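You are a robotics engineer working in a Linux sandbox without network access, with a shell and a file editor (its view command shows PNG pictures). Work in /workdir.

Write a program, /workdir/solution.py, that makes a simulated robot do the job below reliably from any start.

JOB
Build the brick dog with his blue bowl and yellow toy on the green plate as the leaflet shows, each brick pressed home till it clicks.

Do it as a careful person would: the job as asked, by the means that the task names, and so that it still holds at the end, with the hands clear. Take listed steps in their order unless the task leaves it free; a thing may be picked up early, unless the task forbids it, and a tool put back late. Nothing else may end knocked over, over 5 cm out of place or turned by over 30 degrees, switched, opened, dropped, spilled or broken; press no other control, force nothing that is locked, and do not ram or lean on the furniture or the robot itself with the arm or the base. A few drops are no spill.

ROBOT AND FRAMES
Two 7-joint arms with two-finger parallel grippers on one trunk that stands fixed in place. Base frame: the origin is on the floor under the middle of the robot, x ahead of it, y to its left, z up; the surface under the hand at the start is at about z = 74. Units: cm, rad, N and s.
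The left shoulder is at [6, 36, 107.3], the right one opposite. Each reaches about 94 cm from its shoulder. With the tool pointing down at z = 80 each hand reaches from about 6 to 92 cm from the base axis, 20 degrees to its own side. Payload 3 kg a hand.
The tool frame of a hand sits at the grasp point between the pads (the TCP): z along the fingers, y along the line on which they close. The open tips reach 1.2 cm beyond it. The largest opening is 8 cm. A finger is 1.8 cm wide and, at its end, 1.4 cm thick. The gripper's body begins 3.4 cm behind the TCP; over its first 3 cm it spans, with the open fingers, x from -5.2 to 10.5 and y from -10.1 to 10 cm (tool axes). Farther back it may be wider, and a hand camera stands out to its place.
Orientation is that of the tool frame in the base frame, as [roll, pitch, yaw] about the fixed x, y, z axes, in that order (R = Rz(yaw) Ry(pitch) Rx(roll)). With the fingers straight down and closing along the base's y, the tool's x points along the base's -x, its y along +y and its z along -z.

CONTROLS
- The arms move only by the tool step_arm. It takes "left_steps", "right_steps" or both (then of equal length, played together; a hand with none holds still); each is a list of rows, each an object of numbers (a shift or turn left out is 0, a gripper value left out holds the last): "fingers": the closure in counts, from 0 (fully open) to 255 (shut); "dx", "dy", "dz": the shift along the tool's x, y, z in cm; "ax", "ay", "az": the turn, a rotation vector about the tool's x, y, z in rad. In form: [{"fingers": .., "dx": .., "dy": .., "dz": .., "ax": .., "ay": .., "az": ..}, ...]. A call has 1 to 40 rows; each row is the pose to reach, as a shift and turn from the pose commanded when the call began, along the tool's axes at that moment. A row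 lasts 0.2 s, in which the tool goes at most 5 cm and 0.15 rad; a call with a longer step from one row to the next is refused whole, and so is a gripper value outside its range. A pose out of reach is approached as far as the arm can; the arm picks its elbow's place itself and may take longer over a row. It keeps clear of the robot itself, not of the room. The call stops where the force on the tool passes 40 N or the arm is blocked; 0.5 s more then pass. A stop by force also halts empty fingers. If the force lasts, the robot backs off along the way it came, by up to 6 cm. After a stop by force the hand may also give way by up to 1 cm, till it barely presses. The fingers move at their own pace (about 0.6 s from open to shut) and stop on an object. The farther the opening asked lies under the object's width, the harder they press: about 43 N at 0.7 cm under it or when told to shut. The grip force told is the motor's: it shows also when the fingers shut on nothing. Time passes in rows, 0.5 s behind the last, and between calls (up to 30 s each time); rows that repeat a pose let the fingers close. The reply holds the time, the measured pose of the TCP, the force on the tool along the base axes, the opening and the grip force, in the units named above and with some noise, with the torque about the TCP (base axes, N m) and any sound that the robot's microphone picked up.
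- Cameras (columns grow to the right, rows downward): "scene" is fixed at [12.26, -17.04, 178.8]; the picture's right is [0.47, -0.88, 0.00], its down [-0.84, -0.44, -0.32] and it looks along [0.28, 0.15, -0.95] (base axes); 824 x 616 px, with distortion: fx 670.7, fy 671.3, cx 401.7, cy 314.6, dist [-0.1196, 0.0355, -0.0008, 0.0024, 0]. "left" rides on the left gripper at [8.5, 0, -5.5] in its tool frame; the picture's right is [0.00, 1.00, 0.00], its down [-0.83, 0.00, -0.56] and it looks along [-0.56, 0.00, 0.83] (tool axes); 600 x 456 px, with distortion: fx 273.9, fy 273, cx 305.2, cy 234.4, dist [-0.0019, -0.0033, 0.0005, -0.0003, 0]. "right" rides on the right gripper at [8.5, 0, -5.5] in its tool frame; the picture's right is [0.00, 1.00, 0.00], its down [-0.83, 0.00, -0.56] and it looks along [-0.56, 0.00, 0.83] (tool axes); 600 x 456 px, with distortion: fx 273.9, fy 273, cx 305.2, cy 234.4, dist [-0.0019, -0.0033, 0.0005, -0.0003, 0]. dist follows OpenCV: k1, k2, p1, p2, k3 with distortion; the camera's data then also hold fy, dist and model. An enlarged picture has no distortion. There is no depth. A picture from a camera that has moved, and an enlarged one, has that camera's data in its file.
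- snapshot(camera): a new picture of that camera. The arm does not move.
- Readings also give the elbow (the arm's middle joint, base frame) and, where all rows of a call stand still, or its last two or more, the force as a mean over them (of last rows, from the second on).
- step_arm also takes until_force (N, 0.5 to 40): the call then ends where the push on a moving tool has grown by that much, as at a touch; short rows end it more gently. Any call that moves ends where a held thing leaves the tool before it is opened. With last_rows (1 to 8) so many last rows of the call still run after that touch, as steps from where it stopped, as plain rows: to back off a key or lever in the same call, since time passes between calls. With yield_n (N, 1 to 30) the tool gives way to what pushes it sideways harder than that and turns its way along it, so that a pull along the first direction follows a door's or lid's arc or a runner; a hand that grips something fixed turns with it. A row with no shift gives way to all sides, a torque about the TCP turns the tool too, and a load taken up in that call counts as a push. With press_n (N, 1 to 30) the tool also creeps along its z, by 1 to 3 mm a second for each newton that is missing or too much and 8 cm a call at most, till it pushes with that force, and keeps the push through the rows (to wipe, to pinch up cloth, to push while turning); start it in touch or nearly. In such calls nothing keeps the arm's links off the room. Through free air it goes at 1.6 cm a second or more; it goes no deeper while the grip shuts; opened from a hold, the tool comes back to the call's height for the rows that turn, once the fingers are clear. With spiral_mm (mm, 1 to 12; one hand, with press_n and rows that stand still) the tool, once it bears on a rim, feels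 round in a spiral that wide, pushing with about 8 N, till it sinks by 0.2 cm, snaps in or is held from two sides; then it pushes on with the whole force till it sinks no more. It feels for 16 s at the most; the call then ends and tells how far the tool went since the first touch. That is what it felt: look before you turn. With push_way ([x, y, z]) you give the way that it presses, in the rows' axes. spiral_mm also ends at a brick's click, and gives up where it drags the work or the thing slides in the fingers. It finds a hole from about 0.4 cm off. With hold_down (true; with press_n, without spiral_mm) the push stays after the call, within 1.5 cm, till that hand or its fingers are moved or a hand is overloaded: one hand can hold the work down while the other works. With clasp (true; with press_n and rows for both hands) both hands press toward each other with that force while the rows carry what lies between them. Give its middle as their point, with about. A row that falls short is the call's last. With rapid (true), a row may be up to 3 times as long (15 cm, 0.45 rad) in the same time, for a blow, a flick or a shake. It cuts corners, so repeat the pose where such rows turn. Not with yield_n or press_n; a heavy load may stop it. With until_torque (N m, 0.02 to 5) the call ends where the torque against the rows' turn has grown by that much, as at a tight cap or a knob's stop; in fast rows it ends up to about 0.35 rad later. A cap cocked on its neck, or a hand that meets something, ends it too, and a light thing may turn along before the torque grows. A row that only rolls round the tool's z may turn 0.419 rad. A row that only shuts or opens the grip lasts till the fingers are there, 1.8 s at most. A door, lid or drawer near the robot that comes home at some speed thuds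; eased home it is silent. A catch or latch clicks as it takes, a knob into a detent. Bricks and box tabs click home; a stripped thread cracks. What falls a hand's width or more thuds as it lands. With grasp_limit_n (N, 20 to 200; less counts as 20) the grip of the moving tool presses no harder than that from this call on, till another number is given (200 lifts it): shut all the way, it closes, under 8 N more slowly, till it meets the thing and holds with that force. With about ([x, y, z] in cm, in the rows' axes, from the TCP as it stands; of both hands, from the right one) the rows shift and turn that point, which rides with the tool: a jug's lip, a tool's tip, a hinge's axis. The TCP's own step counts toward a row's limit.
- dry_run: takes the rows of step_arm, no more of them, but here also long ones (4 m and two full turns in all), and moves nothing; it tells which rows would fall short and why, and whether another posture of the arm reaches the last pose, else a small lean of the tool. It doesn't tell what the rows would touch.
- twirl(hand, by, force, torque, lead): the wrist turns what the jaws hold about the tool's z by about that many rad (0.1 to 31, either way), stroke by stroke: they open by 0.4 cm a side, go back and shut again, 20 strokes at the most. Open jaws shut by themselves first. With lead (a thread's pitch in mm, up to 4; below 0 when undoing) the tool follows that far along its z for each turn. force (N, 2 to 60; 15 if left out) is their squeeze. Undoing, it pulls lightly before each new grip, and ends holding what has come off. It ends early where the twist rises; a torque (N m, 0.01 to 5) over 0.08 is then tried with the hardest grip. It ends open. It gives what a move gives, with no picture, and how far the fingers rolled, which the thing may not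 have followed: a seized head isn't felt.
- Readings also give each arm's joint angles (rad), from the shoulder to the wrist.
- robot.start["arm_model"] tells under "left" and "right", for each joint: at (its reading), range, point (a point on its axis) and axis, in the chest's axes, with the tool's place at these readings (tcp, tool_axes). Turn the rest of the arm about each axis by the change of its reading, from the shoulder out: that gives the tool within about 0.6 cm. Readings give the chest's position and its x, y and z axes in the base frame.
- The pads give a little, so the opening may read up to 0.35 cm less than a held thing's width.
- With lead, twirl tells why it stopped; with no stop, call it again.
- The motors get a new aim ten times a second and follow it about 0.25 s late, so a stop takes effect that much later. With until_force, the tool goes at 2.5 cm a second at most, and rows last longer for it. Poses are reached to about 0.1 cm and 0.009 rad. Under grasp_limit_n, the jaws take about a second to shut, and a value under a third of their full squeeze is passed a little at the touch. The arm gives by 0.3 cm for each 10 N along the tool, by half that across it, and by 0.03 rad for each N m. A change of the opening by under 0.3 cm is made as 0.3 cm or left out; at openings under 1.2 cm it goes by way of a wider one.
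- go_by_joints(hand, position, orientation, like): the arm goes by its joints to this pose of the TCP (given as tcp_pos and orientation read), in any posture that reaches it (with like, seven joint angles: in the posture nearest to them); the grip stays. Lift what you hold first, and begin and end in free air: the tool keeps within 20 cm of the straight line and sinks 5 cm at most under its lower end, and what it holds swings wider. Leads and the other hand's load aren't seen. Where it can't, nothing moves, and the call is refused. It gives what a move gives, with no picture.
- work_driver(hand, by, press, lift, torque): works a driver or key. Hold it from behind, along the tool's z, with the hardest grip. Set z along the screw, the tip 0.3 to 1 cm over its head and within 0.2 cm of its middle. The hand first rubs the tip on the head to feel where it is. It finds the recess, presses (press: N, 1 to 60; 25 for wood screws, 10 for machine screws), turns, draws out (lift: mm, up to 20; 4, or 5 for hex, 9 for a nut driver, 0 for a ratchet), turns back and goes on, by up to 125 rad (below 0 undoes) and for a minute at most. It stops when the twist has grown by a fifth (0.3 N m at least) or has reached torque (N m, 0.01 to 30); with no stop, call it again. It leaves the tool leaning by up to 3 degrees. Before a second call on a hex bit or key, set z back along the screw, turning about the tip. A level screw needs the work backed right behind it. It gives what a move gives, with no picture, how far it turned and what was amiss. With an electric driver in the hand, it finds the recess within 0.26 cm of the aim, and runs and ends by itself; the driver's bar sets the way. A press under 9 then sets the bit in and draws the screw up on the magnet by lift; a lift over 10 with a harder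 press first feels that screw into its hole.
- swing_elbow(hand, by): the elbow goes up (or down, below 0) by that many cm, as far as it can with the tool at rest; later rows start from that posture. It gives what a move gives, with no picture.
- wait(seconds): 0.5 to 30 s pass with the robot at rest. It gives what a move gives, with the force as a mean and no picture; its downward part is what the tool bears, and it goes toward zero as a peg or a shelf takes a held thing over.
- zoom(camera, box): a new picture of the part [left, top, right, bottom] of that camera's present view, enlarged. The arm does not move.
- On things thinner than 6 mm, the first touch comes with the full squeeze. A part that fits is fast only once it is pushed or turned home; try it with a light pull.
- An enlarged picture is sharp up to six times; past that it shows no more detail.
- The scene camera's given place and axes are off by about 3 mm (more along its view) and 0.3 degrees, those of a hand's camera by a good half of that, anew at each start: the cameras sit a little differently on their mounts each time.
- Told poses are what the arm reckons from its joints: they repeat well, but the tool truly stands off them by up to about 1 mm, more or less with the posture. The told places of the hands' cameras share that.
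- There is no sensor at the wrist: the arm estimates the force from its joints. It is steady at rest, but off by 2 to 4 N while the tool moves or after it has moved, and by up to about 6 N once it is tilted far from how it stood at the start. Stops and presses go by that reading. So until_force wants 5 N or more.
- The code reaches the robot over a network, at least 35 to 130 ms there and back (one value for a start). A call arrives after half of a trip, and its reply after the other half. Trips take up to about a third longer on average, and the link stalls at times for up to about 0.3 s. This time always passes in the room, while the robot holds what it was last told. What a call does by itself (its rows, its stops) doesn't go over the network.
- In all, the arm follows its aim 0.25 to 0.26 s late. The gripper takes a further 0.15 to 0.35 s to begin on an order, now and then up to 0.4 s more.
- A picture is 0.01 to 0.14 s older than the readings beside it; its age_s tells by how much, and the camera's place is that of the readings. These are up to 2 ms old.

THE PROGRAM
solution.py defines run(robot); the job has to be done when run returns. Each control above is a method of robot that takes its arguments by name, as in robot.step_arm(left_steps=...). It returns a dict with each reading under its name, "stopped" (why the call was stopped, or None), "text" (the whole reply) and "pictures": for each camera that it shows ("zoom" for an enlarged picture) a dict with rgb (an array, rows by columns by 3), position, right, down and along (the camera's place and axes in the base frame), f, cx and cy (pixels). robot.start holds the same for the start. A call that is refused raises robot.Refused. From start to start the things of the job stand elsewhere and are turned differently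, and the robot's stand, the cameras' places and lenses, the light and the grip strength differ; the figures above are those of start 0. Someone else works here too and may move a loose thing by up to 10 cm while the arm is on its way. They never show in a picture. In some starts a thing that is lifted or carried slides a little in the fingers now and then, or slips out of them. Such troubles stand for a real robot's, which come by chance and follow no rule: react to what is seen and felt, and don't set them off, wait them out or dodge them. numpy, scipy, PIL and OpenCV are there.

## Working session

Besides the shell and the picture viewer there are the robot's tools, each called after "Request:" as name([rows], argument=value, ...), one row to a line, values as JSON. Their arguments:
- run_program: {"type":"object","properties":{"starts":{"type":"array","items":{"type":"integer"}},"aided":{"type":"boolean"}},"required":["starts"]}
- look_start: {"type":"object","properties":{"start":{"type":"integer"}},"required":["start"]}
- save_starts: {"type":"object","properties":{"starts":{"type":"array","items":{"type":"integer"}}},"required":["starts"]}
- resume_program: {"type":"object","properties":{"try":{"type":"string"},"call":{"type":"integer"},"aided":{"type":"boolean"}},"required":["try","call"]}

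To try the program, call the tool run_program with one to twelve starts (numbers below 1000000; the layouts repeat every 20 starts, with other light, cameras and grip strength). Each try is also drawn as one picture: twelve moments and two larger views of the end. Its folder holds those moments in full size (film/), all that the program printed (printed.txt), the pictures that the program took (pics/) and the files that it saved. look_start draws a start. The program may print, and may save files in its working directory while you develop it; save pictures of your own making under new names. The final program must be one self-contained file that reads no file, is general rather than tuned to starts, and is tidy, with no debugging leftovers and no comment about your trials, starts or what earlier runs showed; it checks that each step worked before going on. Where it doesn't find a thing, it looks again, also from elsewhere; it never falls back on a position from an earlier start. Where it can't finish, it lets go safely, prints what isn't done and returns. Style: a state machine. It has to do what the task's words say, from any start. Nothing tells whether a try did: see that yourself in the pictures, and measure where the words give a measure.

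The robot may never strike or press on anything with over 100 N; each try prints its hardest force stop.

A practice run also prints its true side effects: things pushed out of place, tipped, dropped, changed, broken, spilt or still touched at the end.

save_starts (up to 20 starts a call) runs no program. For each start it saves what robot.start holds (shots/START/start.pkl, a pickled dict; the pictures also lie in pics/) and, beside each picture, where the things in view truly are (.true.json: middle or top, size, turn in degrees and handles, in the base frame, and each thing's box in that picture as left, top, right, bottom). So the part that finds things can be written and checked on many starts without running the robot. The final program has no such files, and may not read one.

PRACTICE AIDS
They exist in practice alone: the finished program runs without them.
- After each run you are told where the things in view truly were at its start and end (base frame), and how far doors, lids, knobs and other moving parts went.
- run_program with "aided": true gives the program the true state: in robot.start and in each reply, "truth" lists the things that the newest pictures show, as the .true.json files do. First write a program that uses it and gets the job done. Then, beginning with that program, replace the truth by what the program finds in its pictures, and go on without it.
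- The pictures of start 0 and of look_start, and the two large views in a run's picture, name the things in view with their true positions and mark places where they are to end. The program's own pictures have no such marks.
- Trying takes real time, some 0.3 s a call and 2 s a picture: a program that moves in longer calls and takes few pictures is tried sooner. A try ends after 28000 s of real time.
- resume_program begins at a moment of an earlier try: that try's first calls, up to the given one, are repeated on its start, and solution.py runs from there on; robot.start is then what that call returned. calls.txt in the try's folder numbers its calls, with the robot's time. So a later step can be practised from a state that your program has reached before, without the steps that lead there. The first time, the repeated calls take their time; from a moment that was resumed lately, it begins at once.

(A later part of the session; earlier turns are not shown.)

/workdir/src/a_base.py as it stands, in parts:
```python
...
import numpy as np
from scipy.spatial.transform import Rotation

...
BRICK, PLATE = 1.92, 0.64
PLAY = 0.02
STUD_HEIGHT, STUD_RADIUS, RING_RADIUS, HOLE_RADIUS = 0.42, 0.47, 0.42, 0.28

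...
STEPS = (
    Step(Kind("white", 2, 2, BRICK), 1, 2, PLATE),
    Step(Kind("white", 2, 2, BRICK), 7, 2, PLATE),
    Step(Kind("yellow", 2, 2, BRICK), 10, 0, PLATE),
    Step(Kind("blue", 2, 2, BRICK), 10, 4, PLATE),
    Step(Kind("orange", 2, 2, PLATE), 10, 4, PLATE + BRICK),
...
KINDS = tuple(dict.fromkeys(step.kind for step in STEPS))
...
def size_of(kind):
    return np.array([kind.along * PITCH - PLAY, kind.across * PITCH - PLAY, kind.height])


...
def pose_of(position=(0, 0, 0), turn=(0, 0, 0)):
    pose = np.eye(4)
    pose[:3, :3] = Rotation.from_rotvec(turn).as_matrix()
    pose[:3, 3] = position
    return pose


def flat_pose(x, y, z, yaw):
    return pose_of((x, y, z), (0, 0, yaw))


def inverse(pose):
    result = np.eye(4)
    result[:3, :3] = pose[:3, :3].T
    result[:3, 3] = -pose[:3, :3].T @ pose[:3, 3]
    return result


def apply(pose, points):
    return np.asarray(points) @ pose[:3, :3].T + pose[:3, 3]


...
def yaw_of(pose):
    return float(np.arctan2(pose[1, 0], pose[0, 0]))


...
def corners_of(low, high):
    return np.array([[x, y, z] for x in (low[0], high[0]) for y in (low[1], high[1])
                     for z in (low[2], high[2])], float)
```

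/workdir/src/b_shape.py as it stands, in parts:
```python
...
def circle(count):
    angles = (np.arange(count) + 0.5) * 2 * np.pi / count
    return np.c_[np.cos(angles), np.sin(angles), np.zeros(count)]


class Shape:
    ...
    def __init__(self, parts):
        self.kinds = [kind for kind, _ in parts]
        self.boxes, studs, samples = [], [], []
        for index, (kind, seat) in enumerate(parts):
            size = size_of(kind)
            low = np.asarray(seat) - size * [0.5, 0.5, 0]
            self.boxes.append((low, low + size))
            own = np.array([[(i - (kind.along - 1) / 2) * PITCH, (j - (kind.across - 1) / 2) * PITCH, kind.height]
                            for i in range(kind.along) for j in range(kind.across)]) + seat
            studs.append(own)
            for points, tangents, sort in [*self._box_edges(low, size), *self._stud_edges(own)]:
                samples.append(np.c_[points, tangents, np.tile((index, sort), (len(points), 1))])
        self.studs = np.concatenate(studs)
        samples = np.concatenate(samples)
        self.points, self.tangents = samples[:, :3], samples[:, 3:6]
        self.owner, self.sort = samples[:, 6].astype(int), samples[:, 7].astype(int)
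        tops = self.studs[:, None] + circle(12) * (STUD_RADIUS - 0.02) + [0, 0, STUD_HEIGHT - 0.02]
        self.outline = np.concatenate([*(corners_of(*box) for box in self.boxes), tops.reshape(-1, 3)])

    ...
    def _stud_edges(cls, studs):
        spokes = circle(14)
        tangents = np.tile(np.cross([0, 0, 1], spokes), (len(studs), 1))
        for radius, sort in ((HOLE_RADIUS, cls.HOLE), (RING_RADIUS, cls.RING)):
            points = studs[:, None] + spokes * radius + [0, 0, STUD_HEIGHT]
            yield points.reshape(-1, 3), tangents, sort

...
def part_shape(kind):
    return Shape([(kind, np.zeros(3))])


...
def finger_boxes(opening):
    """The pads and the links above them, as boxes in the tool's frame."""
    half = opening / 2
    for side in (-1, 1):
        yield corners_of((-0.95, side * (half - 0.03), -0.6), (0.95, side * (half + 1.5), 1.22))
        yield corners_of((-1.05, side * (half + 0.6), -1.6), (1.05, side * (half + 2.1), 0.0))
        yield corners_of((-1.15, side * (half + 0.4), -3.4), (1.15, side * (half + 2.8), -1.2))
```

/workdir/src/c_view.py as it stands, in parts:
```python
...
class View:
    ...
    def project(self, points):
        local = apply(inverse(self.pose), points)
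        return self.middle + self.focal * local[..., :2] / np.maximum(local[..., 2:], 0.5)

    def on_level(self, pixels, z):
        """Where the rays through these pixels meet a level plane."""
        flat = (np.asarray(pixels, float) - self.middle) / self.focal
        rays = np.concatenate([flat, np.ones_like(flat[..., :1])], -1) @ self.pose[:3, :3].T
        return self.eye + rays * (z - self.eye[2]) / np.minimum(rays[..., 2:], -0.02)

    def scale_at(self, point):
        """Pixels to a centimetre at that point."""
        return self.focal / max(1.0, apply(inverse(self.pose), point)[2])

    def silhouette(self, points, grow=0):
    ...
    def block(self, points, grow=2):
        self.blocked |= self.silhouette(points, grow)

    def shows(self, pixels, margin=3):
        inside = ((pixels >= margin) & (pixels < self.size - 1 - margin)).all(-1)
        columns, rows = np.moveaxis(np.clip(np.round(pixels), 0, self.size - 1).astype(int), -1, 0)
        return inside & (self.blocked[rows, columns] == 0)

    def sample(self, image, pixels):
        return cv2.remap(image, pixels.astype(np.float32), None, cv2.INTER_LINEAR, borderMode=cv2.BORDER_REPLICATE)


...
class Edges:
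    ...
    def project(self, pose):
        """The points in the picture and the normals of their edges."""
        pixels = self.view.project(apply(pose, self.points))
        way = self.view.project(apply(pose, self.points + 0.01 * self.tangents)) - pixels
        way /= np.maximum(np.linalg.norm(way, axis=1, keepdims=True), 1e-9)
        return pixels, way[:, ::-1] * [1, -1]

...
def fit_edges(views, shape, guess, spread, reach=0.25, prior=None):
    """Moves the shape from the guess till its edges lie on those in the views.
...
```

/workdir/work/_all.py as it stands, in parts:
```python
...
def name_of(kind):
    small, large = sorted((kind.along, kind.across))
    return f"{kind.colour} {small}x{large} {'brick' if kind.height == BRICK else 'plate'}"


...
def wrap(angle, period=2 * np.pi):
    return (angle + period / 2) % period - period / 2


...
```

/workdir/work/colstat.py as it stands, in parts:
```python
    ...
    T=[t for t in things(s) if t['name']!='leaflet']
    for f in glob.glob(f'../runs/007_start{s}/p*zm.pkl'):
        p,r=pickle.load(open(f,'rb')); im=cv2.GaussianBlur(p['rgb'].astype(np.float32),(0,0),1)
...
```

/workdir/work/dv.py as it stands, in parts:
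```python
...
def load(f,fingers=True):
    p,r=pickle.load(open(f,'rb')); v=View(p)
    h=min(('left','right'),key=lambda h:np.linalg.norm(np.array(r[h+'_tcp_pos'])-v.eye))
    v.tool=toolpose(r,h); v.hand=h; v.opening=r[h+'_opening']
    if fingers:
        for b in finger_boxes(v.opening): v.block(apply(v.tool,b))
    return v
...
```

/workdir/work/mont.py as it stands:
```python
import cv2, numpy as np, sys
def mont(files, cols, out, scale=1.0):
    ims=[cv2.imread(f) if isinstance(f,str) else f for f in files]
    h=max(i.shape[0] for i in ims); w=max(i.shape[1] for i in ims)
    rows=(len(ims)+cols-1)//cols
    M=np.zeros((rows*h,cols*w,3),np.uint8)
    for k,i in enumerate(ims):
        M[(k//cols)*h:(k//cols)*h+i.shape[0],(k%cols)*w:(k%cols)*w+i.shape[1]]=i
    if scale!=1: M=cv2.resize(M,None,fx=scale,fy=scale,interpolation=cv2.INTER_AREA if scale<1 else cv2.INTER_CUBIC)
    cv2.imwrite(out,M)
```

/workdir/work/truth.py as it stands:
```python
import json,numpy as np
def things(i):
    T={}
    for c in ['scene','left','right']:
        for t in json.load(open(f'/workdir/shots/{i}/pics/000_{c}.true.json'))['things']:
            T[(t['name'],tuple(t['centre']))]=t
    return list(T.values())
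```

```bash
cd /workdir
python3 - <<'E'
s=open('src/a_base.py').read()
s=s.replace("PLAY = 0.02\nSTUD_HEIGHT, STUD_RADIUS, RING_RADIUS, HOLE_RADIUS = 0.42, 0.47, 0.42, 0.28","PLAY = 0.04\nSTUD_HEIGHT, STUD_RADIUS, HOLE_RADIUS = 0.425, 0.47, 0.289")
open('src/a_base.py','w').write(s)
s=open('src/b_shape.py').read()
s=s.replace('''            size = size_of(kind)
            low = np.asarray(seat) - size * [0.5, 0.5, 0]
''','''            size = size_of(kind) - [0, 0, PLAY]
            low = np.asarray(seat) - size * [0.5, 0.5, 0] + [0, 0, PLAY]
''')
s=s.replace('''        for radius, sort in ((HOLE_RADIUS, cls.HOLE), (RING_RADIUS, cls.RING)):
            points = studs[:, None] + spokes * radius + [0, 0, STUD_HEIGHT]
''','''        for radius, rounding, sort in ((HOLE_RADIUS, 0, cls.HOLE), (STUD_RADIUS, 0.015, cls.RING)):
            points = studs[:, None] + spokes * radius + [0, 0, STUD_HEIGHT - rounding]
''')
s=s.replace("circle(12) * (STUD_RADIUS - 0.02)","circle(8) * STUD_RADIUS")
s=s.replace('''        yield corners_of((-0.95, side * (half - 0.03), -0.6), (0.95, side * (half + 1.5), 1.22))
        yield corners_of((-1.05, side * (half + 0.6), -1.6), (1.05, side * (half + 2.1), 0.0))
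        yield corners_of((-1.15, side * (half + 0.4), -3.4), (1.15, side * (half + 2.8), -1.2))
''','''        yield corners_of((-1.0, side * (half - 0.12), -0.6), (0.95, side * (half + 1.6), 1.22))
        yield corners_of((-1.05, side * (half + 0.6), -1.6), (1.05, side * (half + 2.1), 0.0))
        yield corners_of((-1.15, side * (half + 0.4), -3.4), (1.15, side * (half + 2.8), -1.2))
''')
open('src/b_shape.py','w').write(s)
E
cat > src/d_find.py <<'E'
# ---------------------------------------------------------------- colours

# Each colour against the table's, in logarithms: red over green, blue over green, brightness. A colour is given
# as it looks in full light, in the shade and with a sheen on it.
COLOURS = {
    "white": [(0.21, -0.13, 0.4), (0.21, -0.13, -0.3)],
    "black": [(0.21, -0.11, -2.3), (0.12, -0.06, -1.4)],
    "beige": [(0.3, -0.38, 0.3), (0.36, -0.52, -0.5)],
    "yellow": [(0.55, -1.4, -0.2), (0.68, -1.75, -1.0), (0.45, -0.9, 0.1)],
    "orange": [(0.95, -1.15, -0.35), (1.25, -1.35, -1.0), (0.7, -0.7, 0.05)],
    "brown": [(0.8, -0.65, -1.1), (0.68, -0.42, -1.9), (0.5, -0.33, -0.85)],
    "red": [(2.05, -0.23, -1.2), (1.4, -0.2, -1.7), (1.2, -0.18, -0.5)],
    "blue": [(-0.7, 0.78, -0.9), (-0.35, 0.8, -1.7), (-0.3, 0.4, -0.4)],
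    "green": [(-1.05, -0.95, -1.0), (-0.6, -0.65, -1.8), (-0.35, -0.4, -0.4)],
}
COLOUR_NAMES = list(COLOURS)
COLOUR_WEIGHTS = np.float32([1.0, 1.0, 0.22])


def colour_distances(tints):
    """For each tint, how far it lies from each of the colours."""
    return np.stack([np.min([np.square((tints - np.float32(look)) * COLOUR_WEIGHTS).sum(-1) for look in looks], 0)
                     for looks in COLOURS.values()], -1) ** 0.5


class Tints:
    """A view's pixels against the table's colour: which show bare table, and the colours of the others."""

    def __init__(self, view, table_tint=None):
        self.view = view
        tone = np.log(view.smooth + 8)
        tints = np.dstack([tone[..., 0] - tone[..., 1], tone[..., 2] - tone[..., 1], tone.mean(-1)])
        red, blue, light = np.moveaxis(tints, -1, 0)
        likely = (view.blocked == 0) & (light > 3.9) & (blue - red > 0.11) & (blue - red < 0.7) & (blue > -0.08)
        if table_tint is not None:
            likely &= np.hypot(red - table_tint[0], blue - table_tint[1]) < 0.1
        if likely.mean() > 0.02:
            table_tint = np.median(tints[likely], 0)
        self.table_tint = (-0.2, 0.08, 4.9) if table_tint is None else table_tint
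        tints -= np.float32(self.table_tint)
        apart = np.hypot(red, blue)
        light -= self._smoothed(light, (apart < 0.07) & (light > -1.2) & (view.blocked == 0))
        self.tints = tints
        shadow = (light < -0.15) & (light > -1.0) & (apart < 0.11 - 0.14 * light)
        self.bare = ((apart < 0.115) & (light > -1.0) | shadow) & (view.blocked == 0)
        self.filled = cv2.morphologyEx((~self.bare & (view.blocked == 0)).astype(np.uint8), cv2.MORPH_OPEN,
                                       np.ones((3, 3), np.uint8)) > 0
        self.labels = np.full(view.blocked.shape, -1, np.int8)
        self.labels[self.filled] = colour_distances(tints[self.filled]).argmin(-1)

    @staticmethod
    def _smoothed(values, known):
        small = [cv2.resize(np.float32(layer), None, fx=0.125, fy=0.125, interpolation=cv2.INTER_AREA)
                 for layer in (values * known, known)]
        total, weight = (cv2.GaussianBlur(layer, (0, 0), 3) + 0.02 * cv2.GaussianBlur(layer, (0, 0), 12)
                         for layer in small)
        return cv2.resize(total / (weight + 1e-4), values.shape[::-1])

    def of(self, colour):
        return self.labels == COLOUR_NAMES.index(colour)

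    def blobs(self, scale):
        """Masks of the things in view: first each connected patch whole, with it its pieces by colour."""
        count, labels, stats, _ = cv2.connectedComponentsWithStats(self.filled.astype(np.uint8), connectivity=4)
        for index in range(1, count):
            if stats[index, cv2.CC_STAT_AREA] > 1.5 * scale ** 2:
                whole = filled_in(labels == index)
                yield whole, self._pieces(whole, scale)

    def _pieces(self, whole, scale):
        size = max(3, int(0.45 * scale)) | 1
        present = [index for index in np.unique(self.labels[whole]) if index >= 0]
        votes = np.array([cv2.blur(np.float32((self.labels == index) & whole), (size, size)) for index in present])
        winner = np.where(whole, votes.argmax(0), -1)
        seeds = np.zeros(whole.shape, np.int32)
        for index in range(len(present)):
            core = cv2.erode(np.uint8(winner == index), np.ones((size, size), np.uint8))
            count, labels, stats, _ = cv2.connectedComponentsWithStats(core)
            for piece in range(1, count):
                if stats[piece, cv2.CC_STAT_AREA] > 0.9 * scale ** 2:
                    seeds[cv2.dilate(np.uint8(labels == piece), np.ones((size, size), np.uint8)) > 0] = seeds.max() + 1
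        if seeds.max() < 2:
            return []
        nearest = seeds[tuple(distance_transform_edt(seeds == 0, return_distances=False, return_indices=True))]
        return [whole & (nearest == index) for index in range(1, seeds.max() + 1)]

    def colour_costs(self, mask):
        """How far the middle tint under the mask lies from each colour."""
        tint = np.median(self.tints[mask], 0)
        return dict(zip(COLOUR_NAMES, colour_distances(tint)))


def filled_in(mask):
    contours, _ = cv2.findContours(mask.astype(np.uint8), cv2.RETR_EXTERNAL, cv2.CHAIN_APPROX_SIMPLE)
    return cv2.drawContours(np.zeros(mask.shape, np.uint8), contours, -1, 1, cv2.FILLED) > 0


def pixels_of(mask):
    return np.argwhere(mask)[:, ::-1].astype(float)


# ---------------------------------------------------------------- loose parts

class Thing:
    """Something that lies on the table: a part of a known kind, or, with no kind, a lump to keep clear of."""

    def __init__(self, kind, pose, outline, score=0.0):
        self.kind, self.pose, self.outline, self.score = kind, pose, outline, score

    @property
    def centre(self):
        return (self.outline.min(0) + self.outline.max(0)) / 2

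    @property
    def upright(self):
        return self.kind is not None and self.pose[2, 2] > 0.97


def part_at(kind, pose, score=1.0):
    return Thing(kind, pose, apply(pose, part_shape(kind).outline), score)


def rests_of(kind):
    """The ways a part can lie on a level surface through the origin, each with its period in yaw."""
    period = np.pi / 2 if kind.along == kind.across else np.pi
    ways = [((0, 0, 0), period), ((np.pi, 0, 0), period), ((np.pi / 2, 0, 0), 2 * np.pi)]
    if kind.along != kind.across:
        ways.append(((0, np.pi / 2, 0), 2 * np.pi))
    for turn, period in ways:
        points = apply(pose_of(turn=turn), np.r_[part_shape(kind).outline, [[0, 0, 0]]])
        low, high = points.min(0), points.max(0)
        yield pose_of((-(low[0] + high[0]) / 2, -(low[1] + high[1]) / 2, -low[2]), turn), period


def match_outline(view, mask, outline, period, level):
    """The level pose in which the outline best covers the mask, and how far it then is off, in cm."""
    ways = circle(32)[:, :2]
    hull = cv2.convexHull(np.float32(pixels_of(mask)))[:, 0]
    reaches = (hull @ ways.T).max(0) + 0.5
    yaws = np.arange(0, period, np.radians(3))
    turned = np.einsum("aij,nj->ani", Rotation.from_rotvec(np.outer(yaws, [0, 0, 1])).as_matrix(), outline)
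    half_height = outline[:, 2].max() / 2
    middles = np.tile(view.on_level(hull.mean(0), level + half_height), (len(yaws), 1))
    for _ in range(3):
        places = middles - [0, 0, half_height]
        misses = reaches - (view.project(turned + places[:, None]) @ ways.T).max(1)
        shifts = 2 * misses @ ways / len(ways)
        middles = view.on_level(view.project(middles) + shifts, level + half_height)
    errors = np.abs(misses - shifts @ ways.T).mean(1) / view.scale_at(middles[0])
    best = errors.argmin()
    return flat_pose(*middles[best, :2], level, yaws[best]), errors[best]


def overlap(mask, other):
    return (mask & other).sum() / max(1, (mask | other).sum())


def recognise(tints, mask, level, kinds=KINDS):
    """The part that best explains the mask, or None."""
    view = tints.view
    costs = tints.colour_costs(mask)
    least = min(costs.values())
    guesses = []
    for kind in kinds:
        if costs[kind.colour] < least + 0.25:
            for index, (rest, period) in enumerate(rests_of(kind)):
                pose, error = match_outline(view, mask, apply(rest, part_shape(kind).outline), period, level)
                handicap = 0.5 * (costs[kind.colour] - least) + (0.04 if index else 0)
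                guesses.append((error + 0.5 * handicap, handicap, kind, pose @ rest))
    guesses.sort(key=lambda guess: guess[0])
    best = None
    for error, handicap, kind, pose in guesses[:4]:
        if error > min(0.45, guesses[0][0] + 0.12):
            break
        shape = part_shape(kind)
        upward = np.abs(pose[2, :3])
        fit = fit_edges([view], shape, pose, np.r_[0.4 - 0.25 * upward, 0.004 + 0.15 * upward], reach=0.15)
        covered = overlap(mask, view.silhouette(apply(fit.pose, shape.outline)) > 0)
        score = covered + 0.5 * fit.support - 0.5 - handicap
        if best is None or score > best.score:
            best = part_at(kind, fit.pose, score)
    return best if best is not None and best.score > 0.55 else None


def lump_of(view, mask, level):
    """Room enough for whatever the mask shows, if it is no higher than a brick."""
    hull = cv2.convexHull(np.float32(pixels_of(mask)))[:, 0]
    foot = view.on_level(hull, level + 0.6)[:, :2]
    outline = np.concatenate([np.c_[foot, np.full(len(foot), z)] for z in (level, level + BRICK + STUD_HEIGHT)])
    return Thing(None, flat_pose(*foot.mean(0), level, 0), outline)


# ---------------------------------------------------------------- the table, the leaflet and the plate

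class Plan:
    """What the views show of the table's top, on a grid in the base frame."""

    CELL, ORIGIN, SIZE = 0.25, np.array([10.0, -105.0]), (440, 800)

    def __init__(self, all_tints, level):
        cells = np.dstack(np.meshgrid(*(np.arange(n) for n in self.SIZE), indexing="ij"))
        self.places = np.dstack([self.ORIGIN + cells * self.CELL, np.full(self.SIZE, level)])
        self.bare, self.white = np.zeros(self.SIZE, bool), np.zeros(self.SIZE, bool)
        for tints in all_tints:
            pixels = tints.view.project(self.places)
            seen = tints.view.shows(pixels)
            self.bare |= seen & (tints.view.sample(np.float32(tints.bare), pixels) > 0.5)
            self.white |= seen & (tints.view.sample(np.float32(tints.of("white")), pixels) > 0.5)
        self.bare = largest_patch(cv2.morphologyEx(np.uint8(self.bare), cv2.MORPH_OPEN, np.ones((5, 5), np.uint8)))

    def table(self):
        """The outline of the table."""
        return cv2.convexHull(np.float32(self.places[self.bare][:, :2]))[:, 0]

    def leaflet(self):
        """The pose of the middle of the leaflet's lower edge, with x pointing behind it, or None."""
        inside = np.zeros(self.SIZE, np.uint8)
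        cv2.fillConvexPoly(inside, np.int32((self.table() - self.ORIGIN) / self.CELL)[:, ::-1], 1)
        inside = cv2.erode(inside, np.ones((21, 21), np.uint8)) > 0
        paper = largest_patch(self.white & ~self.bare & inside)
        rim = self.places[paper & (cv2.dilate(np.uint8(self.bare), np.ones((3, 3), np.uint8)) > 0)][:, :2]
        if len(rim) < 60:
            return None
        best = (0,)
        for yaw in np.radians(np.arange(-55, 55, 0.5)):
            depth = rim @ [np.cos(yaw), np.sin(yaw)]
            counts = np.convolve(np.bincount(np.int32((depth - depth.min()) / 0.25)), np.ones(3), "same")
            best = max(best, (counts.max(), yaw, depth.min() + (counts.argmax() + 0.5) * 0.25))
        _, yaw, depth = best
        back, side = np.array([np.cos(yaw), np.sin(yaw)]), np.array([-np.sin(yaw), np.cos(yaw)])
        along = rim[np.abs(rim @ back - depth) < 0.8] @ side
        if np.ptp(along) < 25:
            return None
        return flat_pose(*(back * depth + side * (along.min() + along.max()) / 2), self.places[0, 0, 2], yaw)


def largest_patch(mask):
    count, labels, stats, _ = cv2.connectedComponentsWithStats(np.uint8(mask))
    return labels == 1 + stats[1:, cv2.CC_STAT_AREA].argmax() if count > 1 else np.zeros(mask.shape, bool)


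LEAFLET = np.array([[x, y, z] for x, z in ((0, 0), (13.2, 26.6), (19.5, 26.6), (19.5, 0)) for y in (-21.2, 21.2)])


E
sed -i 's/^from scipy.spatial.transform import Rotation/from scipy.ndimage import distance_transform_edt\nfrom scipy.spatial.transform import Rotation/' src/a_base.py
cd work; cat > t2.py <<'E'
from dv import *
from truth import things
import time
ims=[]
for s in (1,2,4,7,9,10,12,14,16,19):
    V=[load(f) for f in sorted(glob.glob(f'../runs/007_start{s}/p*sv.pkl'))]
    t=time.time();TT=[Tints(v) for v in V]
    P=Plan(TT,74);L=P.leaflet();tb=P.table()
    T=[t for t in things(s) if t['name']!='leaflet']
    d=np.array([apply(inverse(L),x['centre'])[:2] for x in T]); d=d[np.abs(d[:,1])<24]
    print(s,[np.round(t.table_tint,2).tolist() for t in TT[:2]],'leaf',apply(L,[9.65,0,0])[:2],np.degrees(yaw_of(L)).round(1),'table',tb.min(0),tb.max(0),'nearest',np.sort(-d[:,0])[:3],round(time.time()-t,1))
    if s in (7,10):
        for v,tt in zip(V[::3],TT[::3]):
            im=v.rgb[...,::-1].copy(); im[tt.bare]=(im[tt.bare]*[1,1,0.3])
            for m in (v.silhouette(apply(L,LEAFLET)),v.blocked):
                cs,_=cv2.findContours(m,cv2.RETR_LIST,cv2.CHAIN_APPROX_NONE); cv2.drawContours(im,cs,-1,(255,0,255),1)
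            ims.append(im)
mont(ims,2,'m0.png')
E
python3 t2.py
```

```text
1 [[-0.28999999165534973, 0.15000000596046448, 4.690000057220459], [-0.23000000417232513, 0.10999999940395355, 4.929999828338623]] leaf [ 85.895 -10.294] 0.5 table [ 27.75 -86.75] [97.5 49. ] nearest [15.723 17.476 19.777] 0.5
2 [[-0.2199999988079071, 0.09000000357627869, 5.019999980926514], [-0.20000000298023224, 0.10000000149011612, 5.059999942779541]] leaf [ 77.735 -13.538] -1.0 table [ 28. -87.] [97.75 49.25] nearest [5.14  7.321 7.469] 0.5
4 [[-0.11999999731779099, 0.009999999776482582, 4.929999828338623], [-0.17000000178813934, 0.05000000074505806, 5.099999904632568]] leaf [ 84.431 -20.92 ] 0.5 table [ 32.5  -77.25] [102.25  58.75] nearest [ 4.479 10.204 18.153] 0.5
7 [[-0.15000000596046448, 0.05000000074505806, 4.880000114440918], [-0.1599999964237213, 0.07000000029802322, 4.869999885559082]] leaf [ 93.276 -21.185] 2.0 table [ 37.25 -81.75] [107.75  54.5 ] nearest [ 7.888 14.872 16.463] 0.5
9 [[-0.25, 0.12999999523162842, 4.940000057220459], [-0.1899999976158142, 0.12999999523162842, 4.920000076293945]] leaf [ 84.597 -10.443] -6.0 table [ 32.75 -77.25] [103.  59.] nearest [ 6.687  8.411 10.966] 0.5
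10 [[-0.12999999523162842, 0.05999999865889549, 4.940000057220459], [-0.17000000178813934, 0.07000000029802322, 4.849999904632568]] leaf [82.116 12.979] 7.0 table [ 27.5  -62.25] [96.5  73.75] nearest [10.918 11.24  15.371] 0.4
12 [[-0.18000000715255737, 0.05999999865889549, 4.940000057220459], [-0.18000000715255737, 0.05000000074505806, 4.869999885559082]] leaf [ 88.494 -19.01 ] -6.5 table [ 32.5  -91.75] [102.25  44.  ] nearest [11.951 13.453 15.081] 0.5
14 [[-0.1599999964237213, 0.07000000029802322, 4.989999771118164], [-0.27000001072883606, 0.11999999731779099, 4.980000019073486]] leaf [ 80.375 -18.817] 3.5 table [ 25.25 -92.  ] [92.75 44.  ] nearest [10.289 20.295 20.951] 0.4
16 [[-0.23999999463558197, 0.10000000149011612, 4.849999904632568], [-0.25, 0.10000000149011612, 4.820000171661377]] leaf [94.002 -3.91 ] 7.0 table [ 37.25 -81.75] [107.25  54.  ] nearest [11.856 11.938 13.278] 0.5
19 [[-0.15000000596046448, 0.05000000074505806, 5.0], [-0.15000000596046448, 0.03999999910593033, 4.989999771118164]] leaf [83.551  0.65 ] -7.5 table [ 27.75 -71.75] [97.75 64.25] nearest [10.983 13.703 22.561] 0.4
```

View /workdir/work/m0.png

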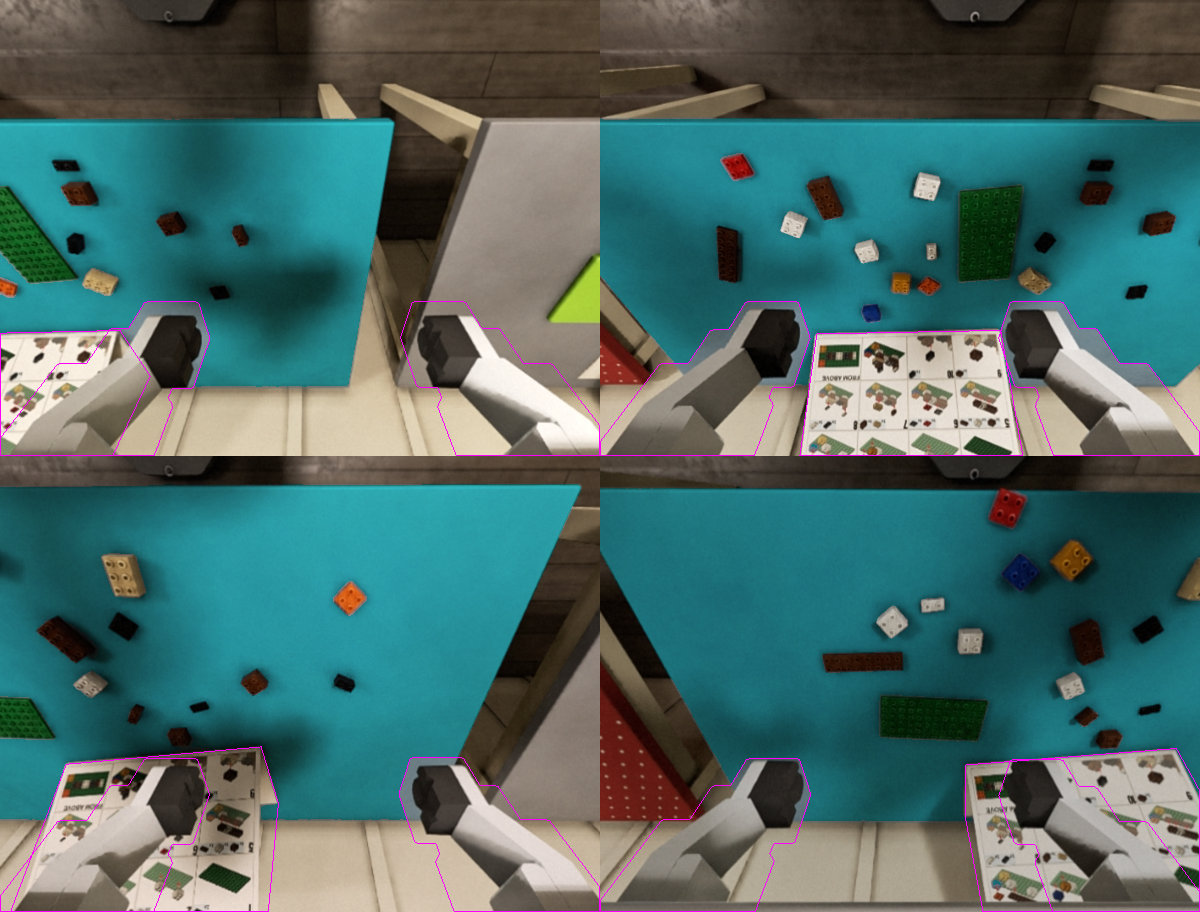

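```bash
cd /workdir/work; cat > t3.py <<'E'
from dv import *
from truth import things
import time,collections
def tname(n):
    for a,b in (('two-by-eight','2x8'),('two-by-four','2x4'),('two-by-three','2x3'),('two-by-two','2x2'),('one-by-two','1x2'),('building ','')): n=n.replace(a,b)
    return n
ims=[];C=collections.Counter();E=[];SC=[]
for s in (1,2,4,7,9,10,12,14,16,19):
    V=[load(f) for f in sorted(glob.glob(f'../runs/007_start{s}/p*sv.pkl'))]
    TT=[Tints(v) for v in V]
    tint={v.hand:t.table_tint for v,t in zip(V,TT)}
    P=Plan(TT,74);L=P.leaflet();tb=P.table()
    T=[t for t in things(s) if t['name']!='leaflet']
    t0=time.time()
    for f in sorted(glob.glob(f'../runs/007_start{s}/p*zm.pkl')):
        v=load(f); v.block(apply(L,LEAFLET),6)
        v.blocked|=1-v.silhouette(np.c_[tb,np.full(len(tb),74)])
        tt=Tints(v,tint[v.hand])
        for whole,pieces in tt.blobs(11):
            if not v.shows(pixels_of(cv2.dilate(np.uint8(whole),np.ones((5,5),np.uint8))),1).all(): continue
            if tt.of('green')[whole].mean()>.3: continue
            r=recognise(tt,whole,74); R=[(r,whole)]
            if (r is None or r.score<.75) and pieces: R=[(recognise(tt,m,74),m) for m in pieces]; C['split']+=1
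            for r,m in R:
                c=v.on_level(pixels_of(m).mean(0),75)
                t=min(T,key=lambda t:np.linalg.norm(np.array(t['centre'][:2])-c[:2])); known=np.linalg.norm(np.array(t['centre'][:2])-c[:2])<1.5
                if r is None: res='none'
                elif not r.upright: res='tumbled'
                elif not known: res='unlisted'
                elif name_of(r.kind)!=tname(t['name']): res='wrong'
                else:
                    res='ok';SC.append(r.score);E.append([*(r.pose[:2,3]-t['centre'][:2]),np.degrees(wrap(yaw_of(r.pose)-np.radians(t['yaw']),np.pi/2))])
                C[res]+=1
                if res not in('ok','unlisted'):
                    x,y=np.int32(pixels_of(m).mean(0))
                    im=v.rgb[...,::-1].copy();cs,_=cv2.findContours(np.uint8(m),cv2.RETR_LIST,cv2.CHAIN_APPROX_NONE); cv2.drawContours(im,cs,-1,(255,0,255),1)
                    o=cv2.resize(cv2.getRectSubPix(im,(110,110),(int(x),int(y))),None,fx=1.5,fy=1.5)
                    cv2.putText(o,res+(' %.2f'%r.score if r else ''),(2,12),0,.45,(0,255,255));cv2.putText(o,name_of(r.kind) if r else '',(2,158),0,.45,(0,255,255));ims.append(o)
    print(s,round(time.time()-t0,1),end='; ')
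print(C,np.std(E,0),np.abs(E).max(0),np.percentile(SC,[0,2,10,50]))
mont(ims[:50],10,'m0.png')
E
python3 t3.py
```

```text
1 5.8; 2 5.0; 4 5.8; 7 5.9; 9 6.0; 10 5.6; 12 6.6; 14 5.4; 16 5.8; 19 5.7; Counter({'ok': 605, 'tumbled': 129, 'unlisted': 109, 'none': 18, 'split': 6}) [0.172 0.191 0.579] [0.583 0.762 5.156] [0.578 0.655 0.737 0.837]
```

View /workdir/work/m0.png

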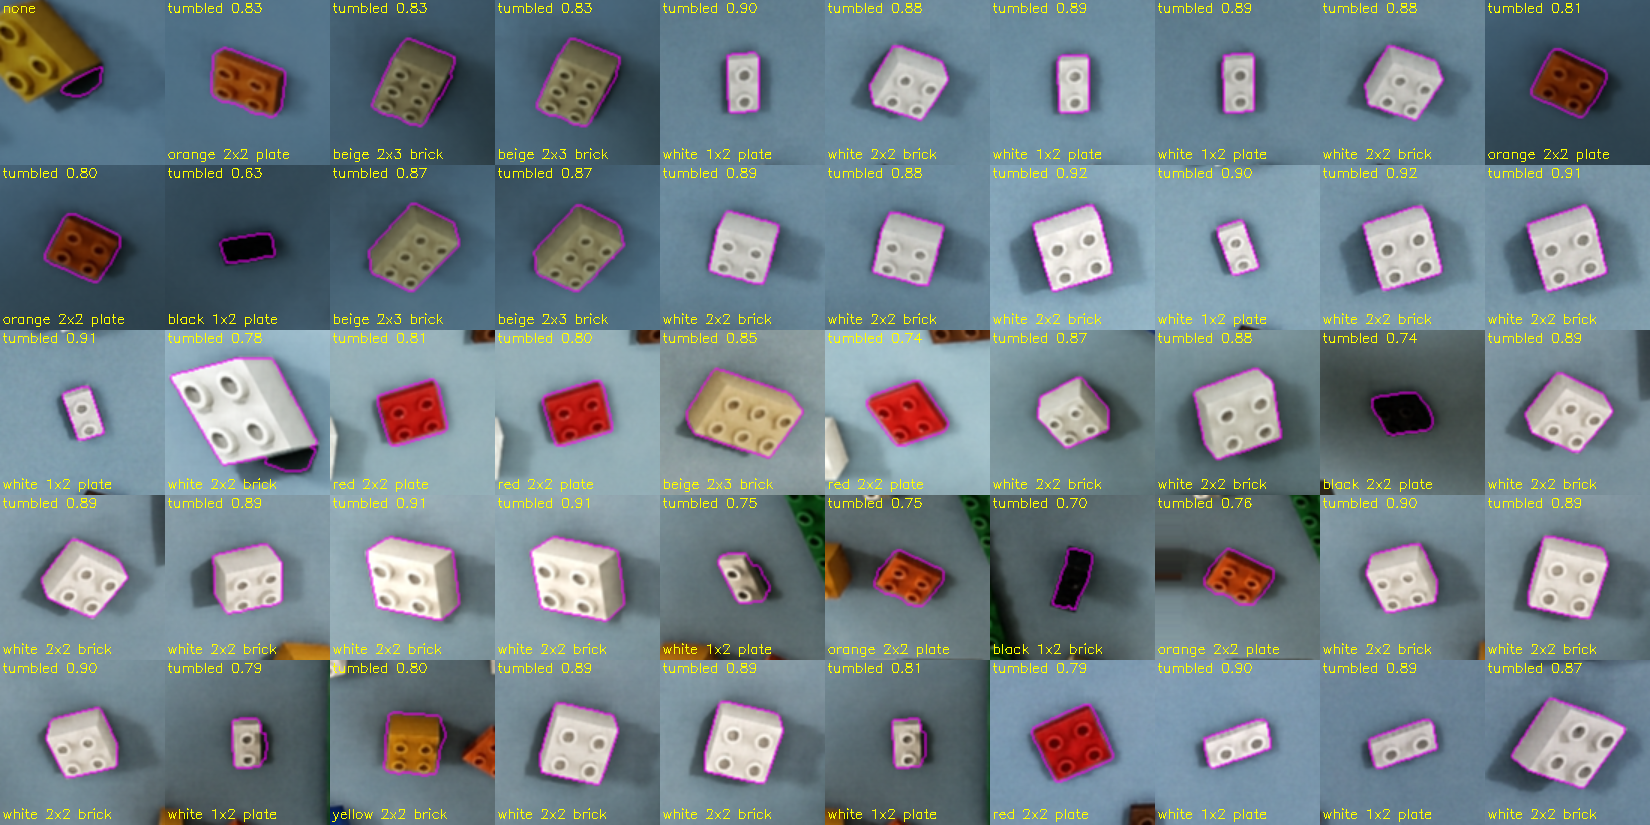

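```bash
cd /workdir; ls -la . src work runs
```

```text
.:
total 40
drwxr-xr-x  8 agent agent 4096 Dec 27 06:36 .
drwxr-xr-x 22 root  root  4096 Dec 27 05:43 ..
drwxr-xr-x  2 agent agent 4096 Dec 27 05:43 pics
drwxr-xr-x 18 agent agent 4096 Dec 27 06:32 runs
drwxr-xr-x 22 agent agent 4096 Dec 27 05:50 shots
-rw-r--r--  1 agent agent 2518 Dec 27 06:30 solution.py
drwxr-xr-x  2 agent agent 4096 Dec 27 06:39 src
drwxr-xr-x  3 agent agent 4096 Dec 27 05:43 start0
drwxr-xr-x  2 agent agent 4096 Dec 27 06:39 work

runs:
total 80
drwxr-xr-x 18 agent agent  4096 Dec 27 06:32 .
drwxr-xr-x  8 agent agent  4096 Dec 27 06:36 ..
drwxr-xr-x  4 agent agent  4096 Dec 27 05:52 002_start0
drwxr-xr-x  4 agent agent  4096 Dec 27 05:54 003_start0
drwxr-xr-x  4 agent agent  4096 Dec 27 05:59 004_start0
drwxr-xr-x  4 agent agent 12288 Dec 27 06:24 005_start0
drwxr-xr-x  4 agent agent  4096 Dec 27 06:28 006_start0
drwxr-xr-x  4 agent agent  4096 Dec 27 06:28 006_start20
drwxr-xr-x  4 agent agent  4096 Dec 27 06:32 007_start1
drwxr-xr-x  4 agent agent  4096 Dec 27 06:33 007_start10
drwxr-xr-x  4 agent agent  4096 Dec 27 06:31 007_start12
drwxr-xr-x  4 agent agent  4096 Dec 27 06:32 007_start14
drwxr-xr-x  4 agent agent  4096 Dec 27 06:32 007_start16
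drwxr-xr-x  4 agent agent  4096 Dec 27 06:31 007_start19
drwxr-xr-x  4 agent agent  4096 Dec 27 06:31 007_start2
drwxr-xr-x  4 agent agent  4096 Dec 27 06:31 007_start4
drwxr-xr-x  4 agent agent  4096 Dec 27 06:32 007_start7
drwxr-xr-x  4 agent agent  4096 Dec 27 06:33 007_start9

src:
total 40
drwxr-xr-x 2 agent agent  4096 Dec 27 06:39 .
drwxr-xr-x 8 agent agent  4096 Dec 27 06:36 ..
-rw-r--r-- 1 agent agent  3845 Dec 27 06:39 a_base.py
-rw-r--r-- 1 agent agent  4161 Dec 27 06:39 b_shape.py
-rw-r--r-- 1 agent agent  8092 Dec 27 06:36 c_view.py
-rw-r--r-- 1 agent agent 12157 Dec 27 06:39 d_find.py

work:
total 22164
drwxr-xr-x 2 agent agent    4096 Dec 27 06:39 .
drwxr-xr-x 8 agent agent    4096 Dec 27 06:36 ..
-rw-r--r-- 1 agent agent   28255 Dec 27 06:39 _all.py
-rw-r--r-- 1 agent agent    1203 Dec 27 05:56 chkleaf.py
-rw-r--r-- 1 agent agent    2584 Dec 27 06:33 colstat.py
-rw-r--r-- 1 agent agent    1448 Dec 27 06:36 dv.py
-rw-r--r-- 1 agent agent    2182 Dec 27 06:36 geo.py
-rw-r--r-- 1 agent agent 6485947 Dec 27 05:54 leaflet.png
-rw-r--r-- 1 agent agent 3179291 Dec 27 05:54 leaflet_s.png
-rw-r--r-- 1 agent agent    1827 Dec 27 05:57 lib0.py
-rw-r--r-- 1 agent agent 1530897 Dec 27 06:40 m0.png
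-rw-r--r-- 1 agent agent 1936903 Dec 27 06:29 m1.png
-rw-r--r-- 1 agent agent 3428169 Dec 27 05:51 m2.png
-rw-r--r-- 1 agent agent 2917000 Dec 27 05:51 m3.png
-rw-r--r-- 1 agent agent 3121578 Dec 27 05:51 m4.png
-rw-r--r-- 1 agent agent     530 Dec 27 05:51 mont.py
-rw-r--r-- 1 agent agent    1113 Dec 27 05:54 stitch.py
-rw-r--r-- 1 agent agent     602 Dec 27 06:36 t1.py
-rw-r--r-- 1 agent agent     980 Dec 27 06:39 t2.py
-rw-r--r-- 1 agent agent    2508 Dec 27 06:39 t3.py
-rw-r--r-- 1 agent agent     253 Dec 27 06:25 truth.py
```

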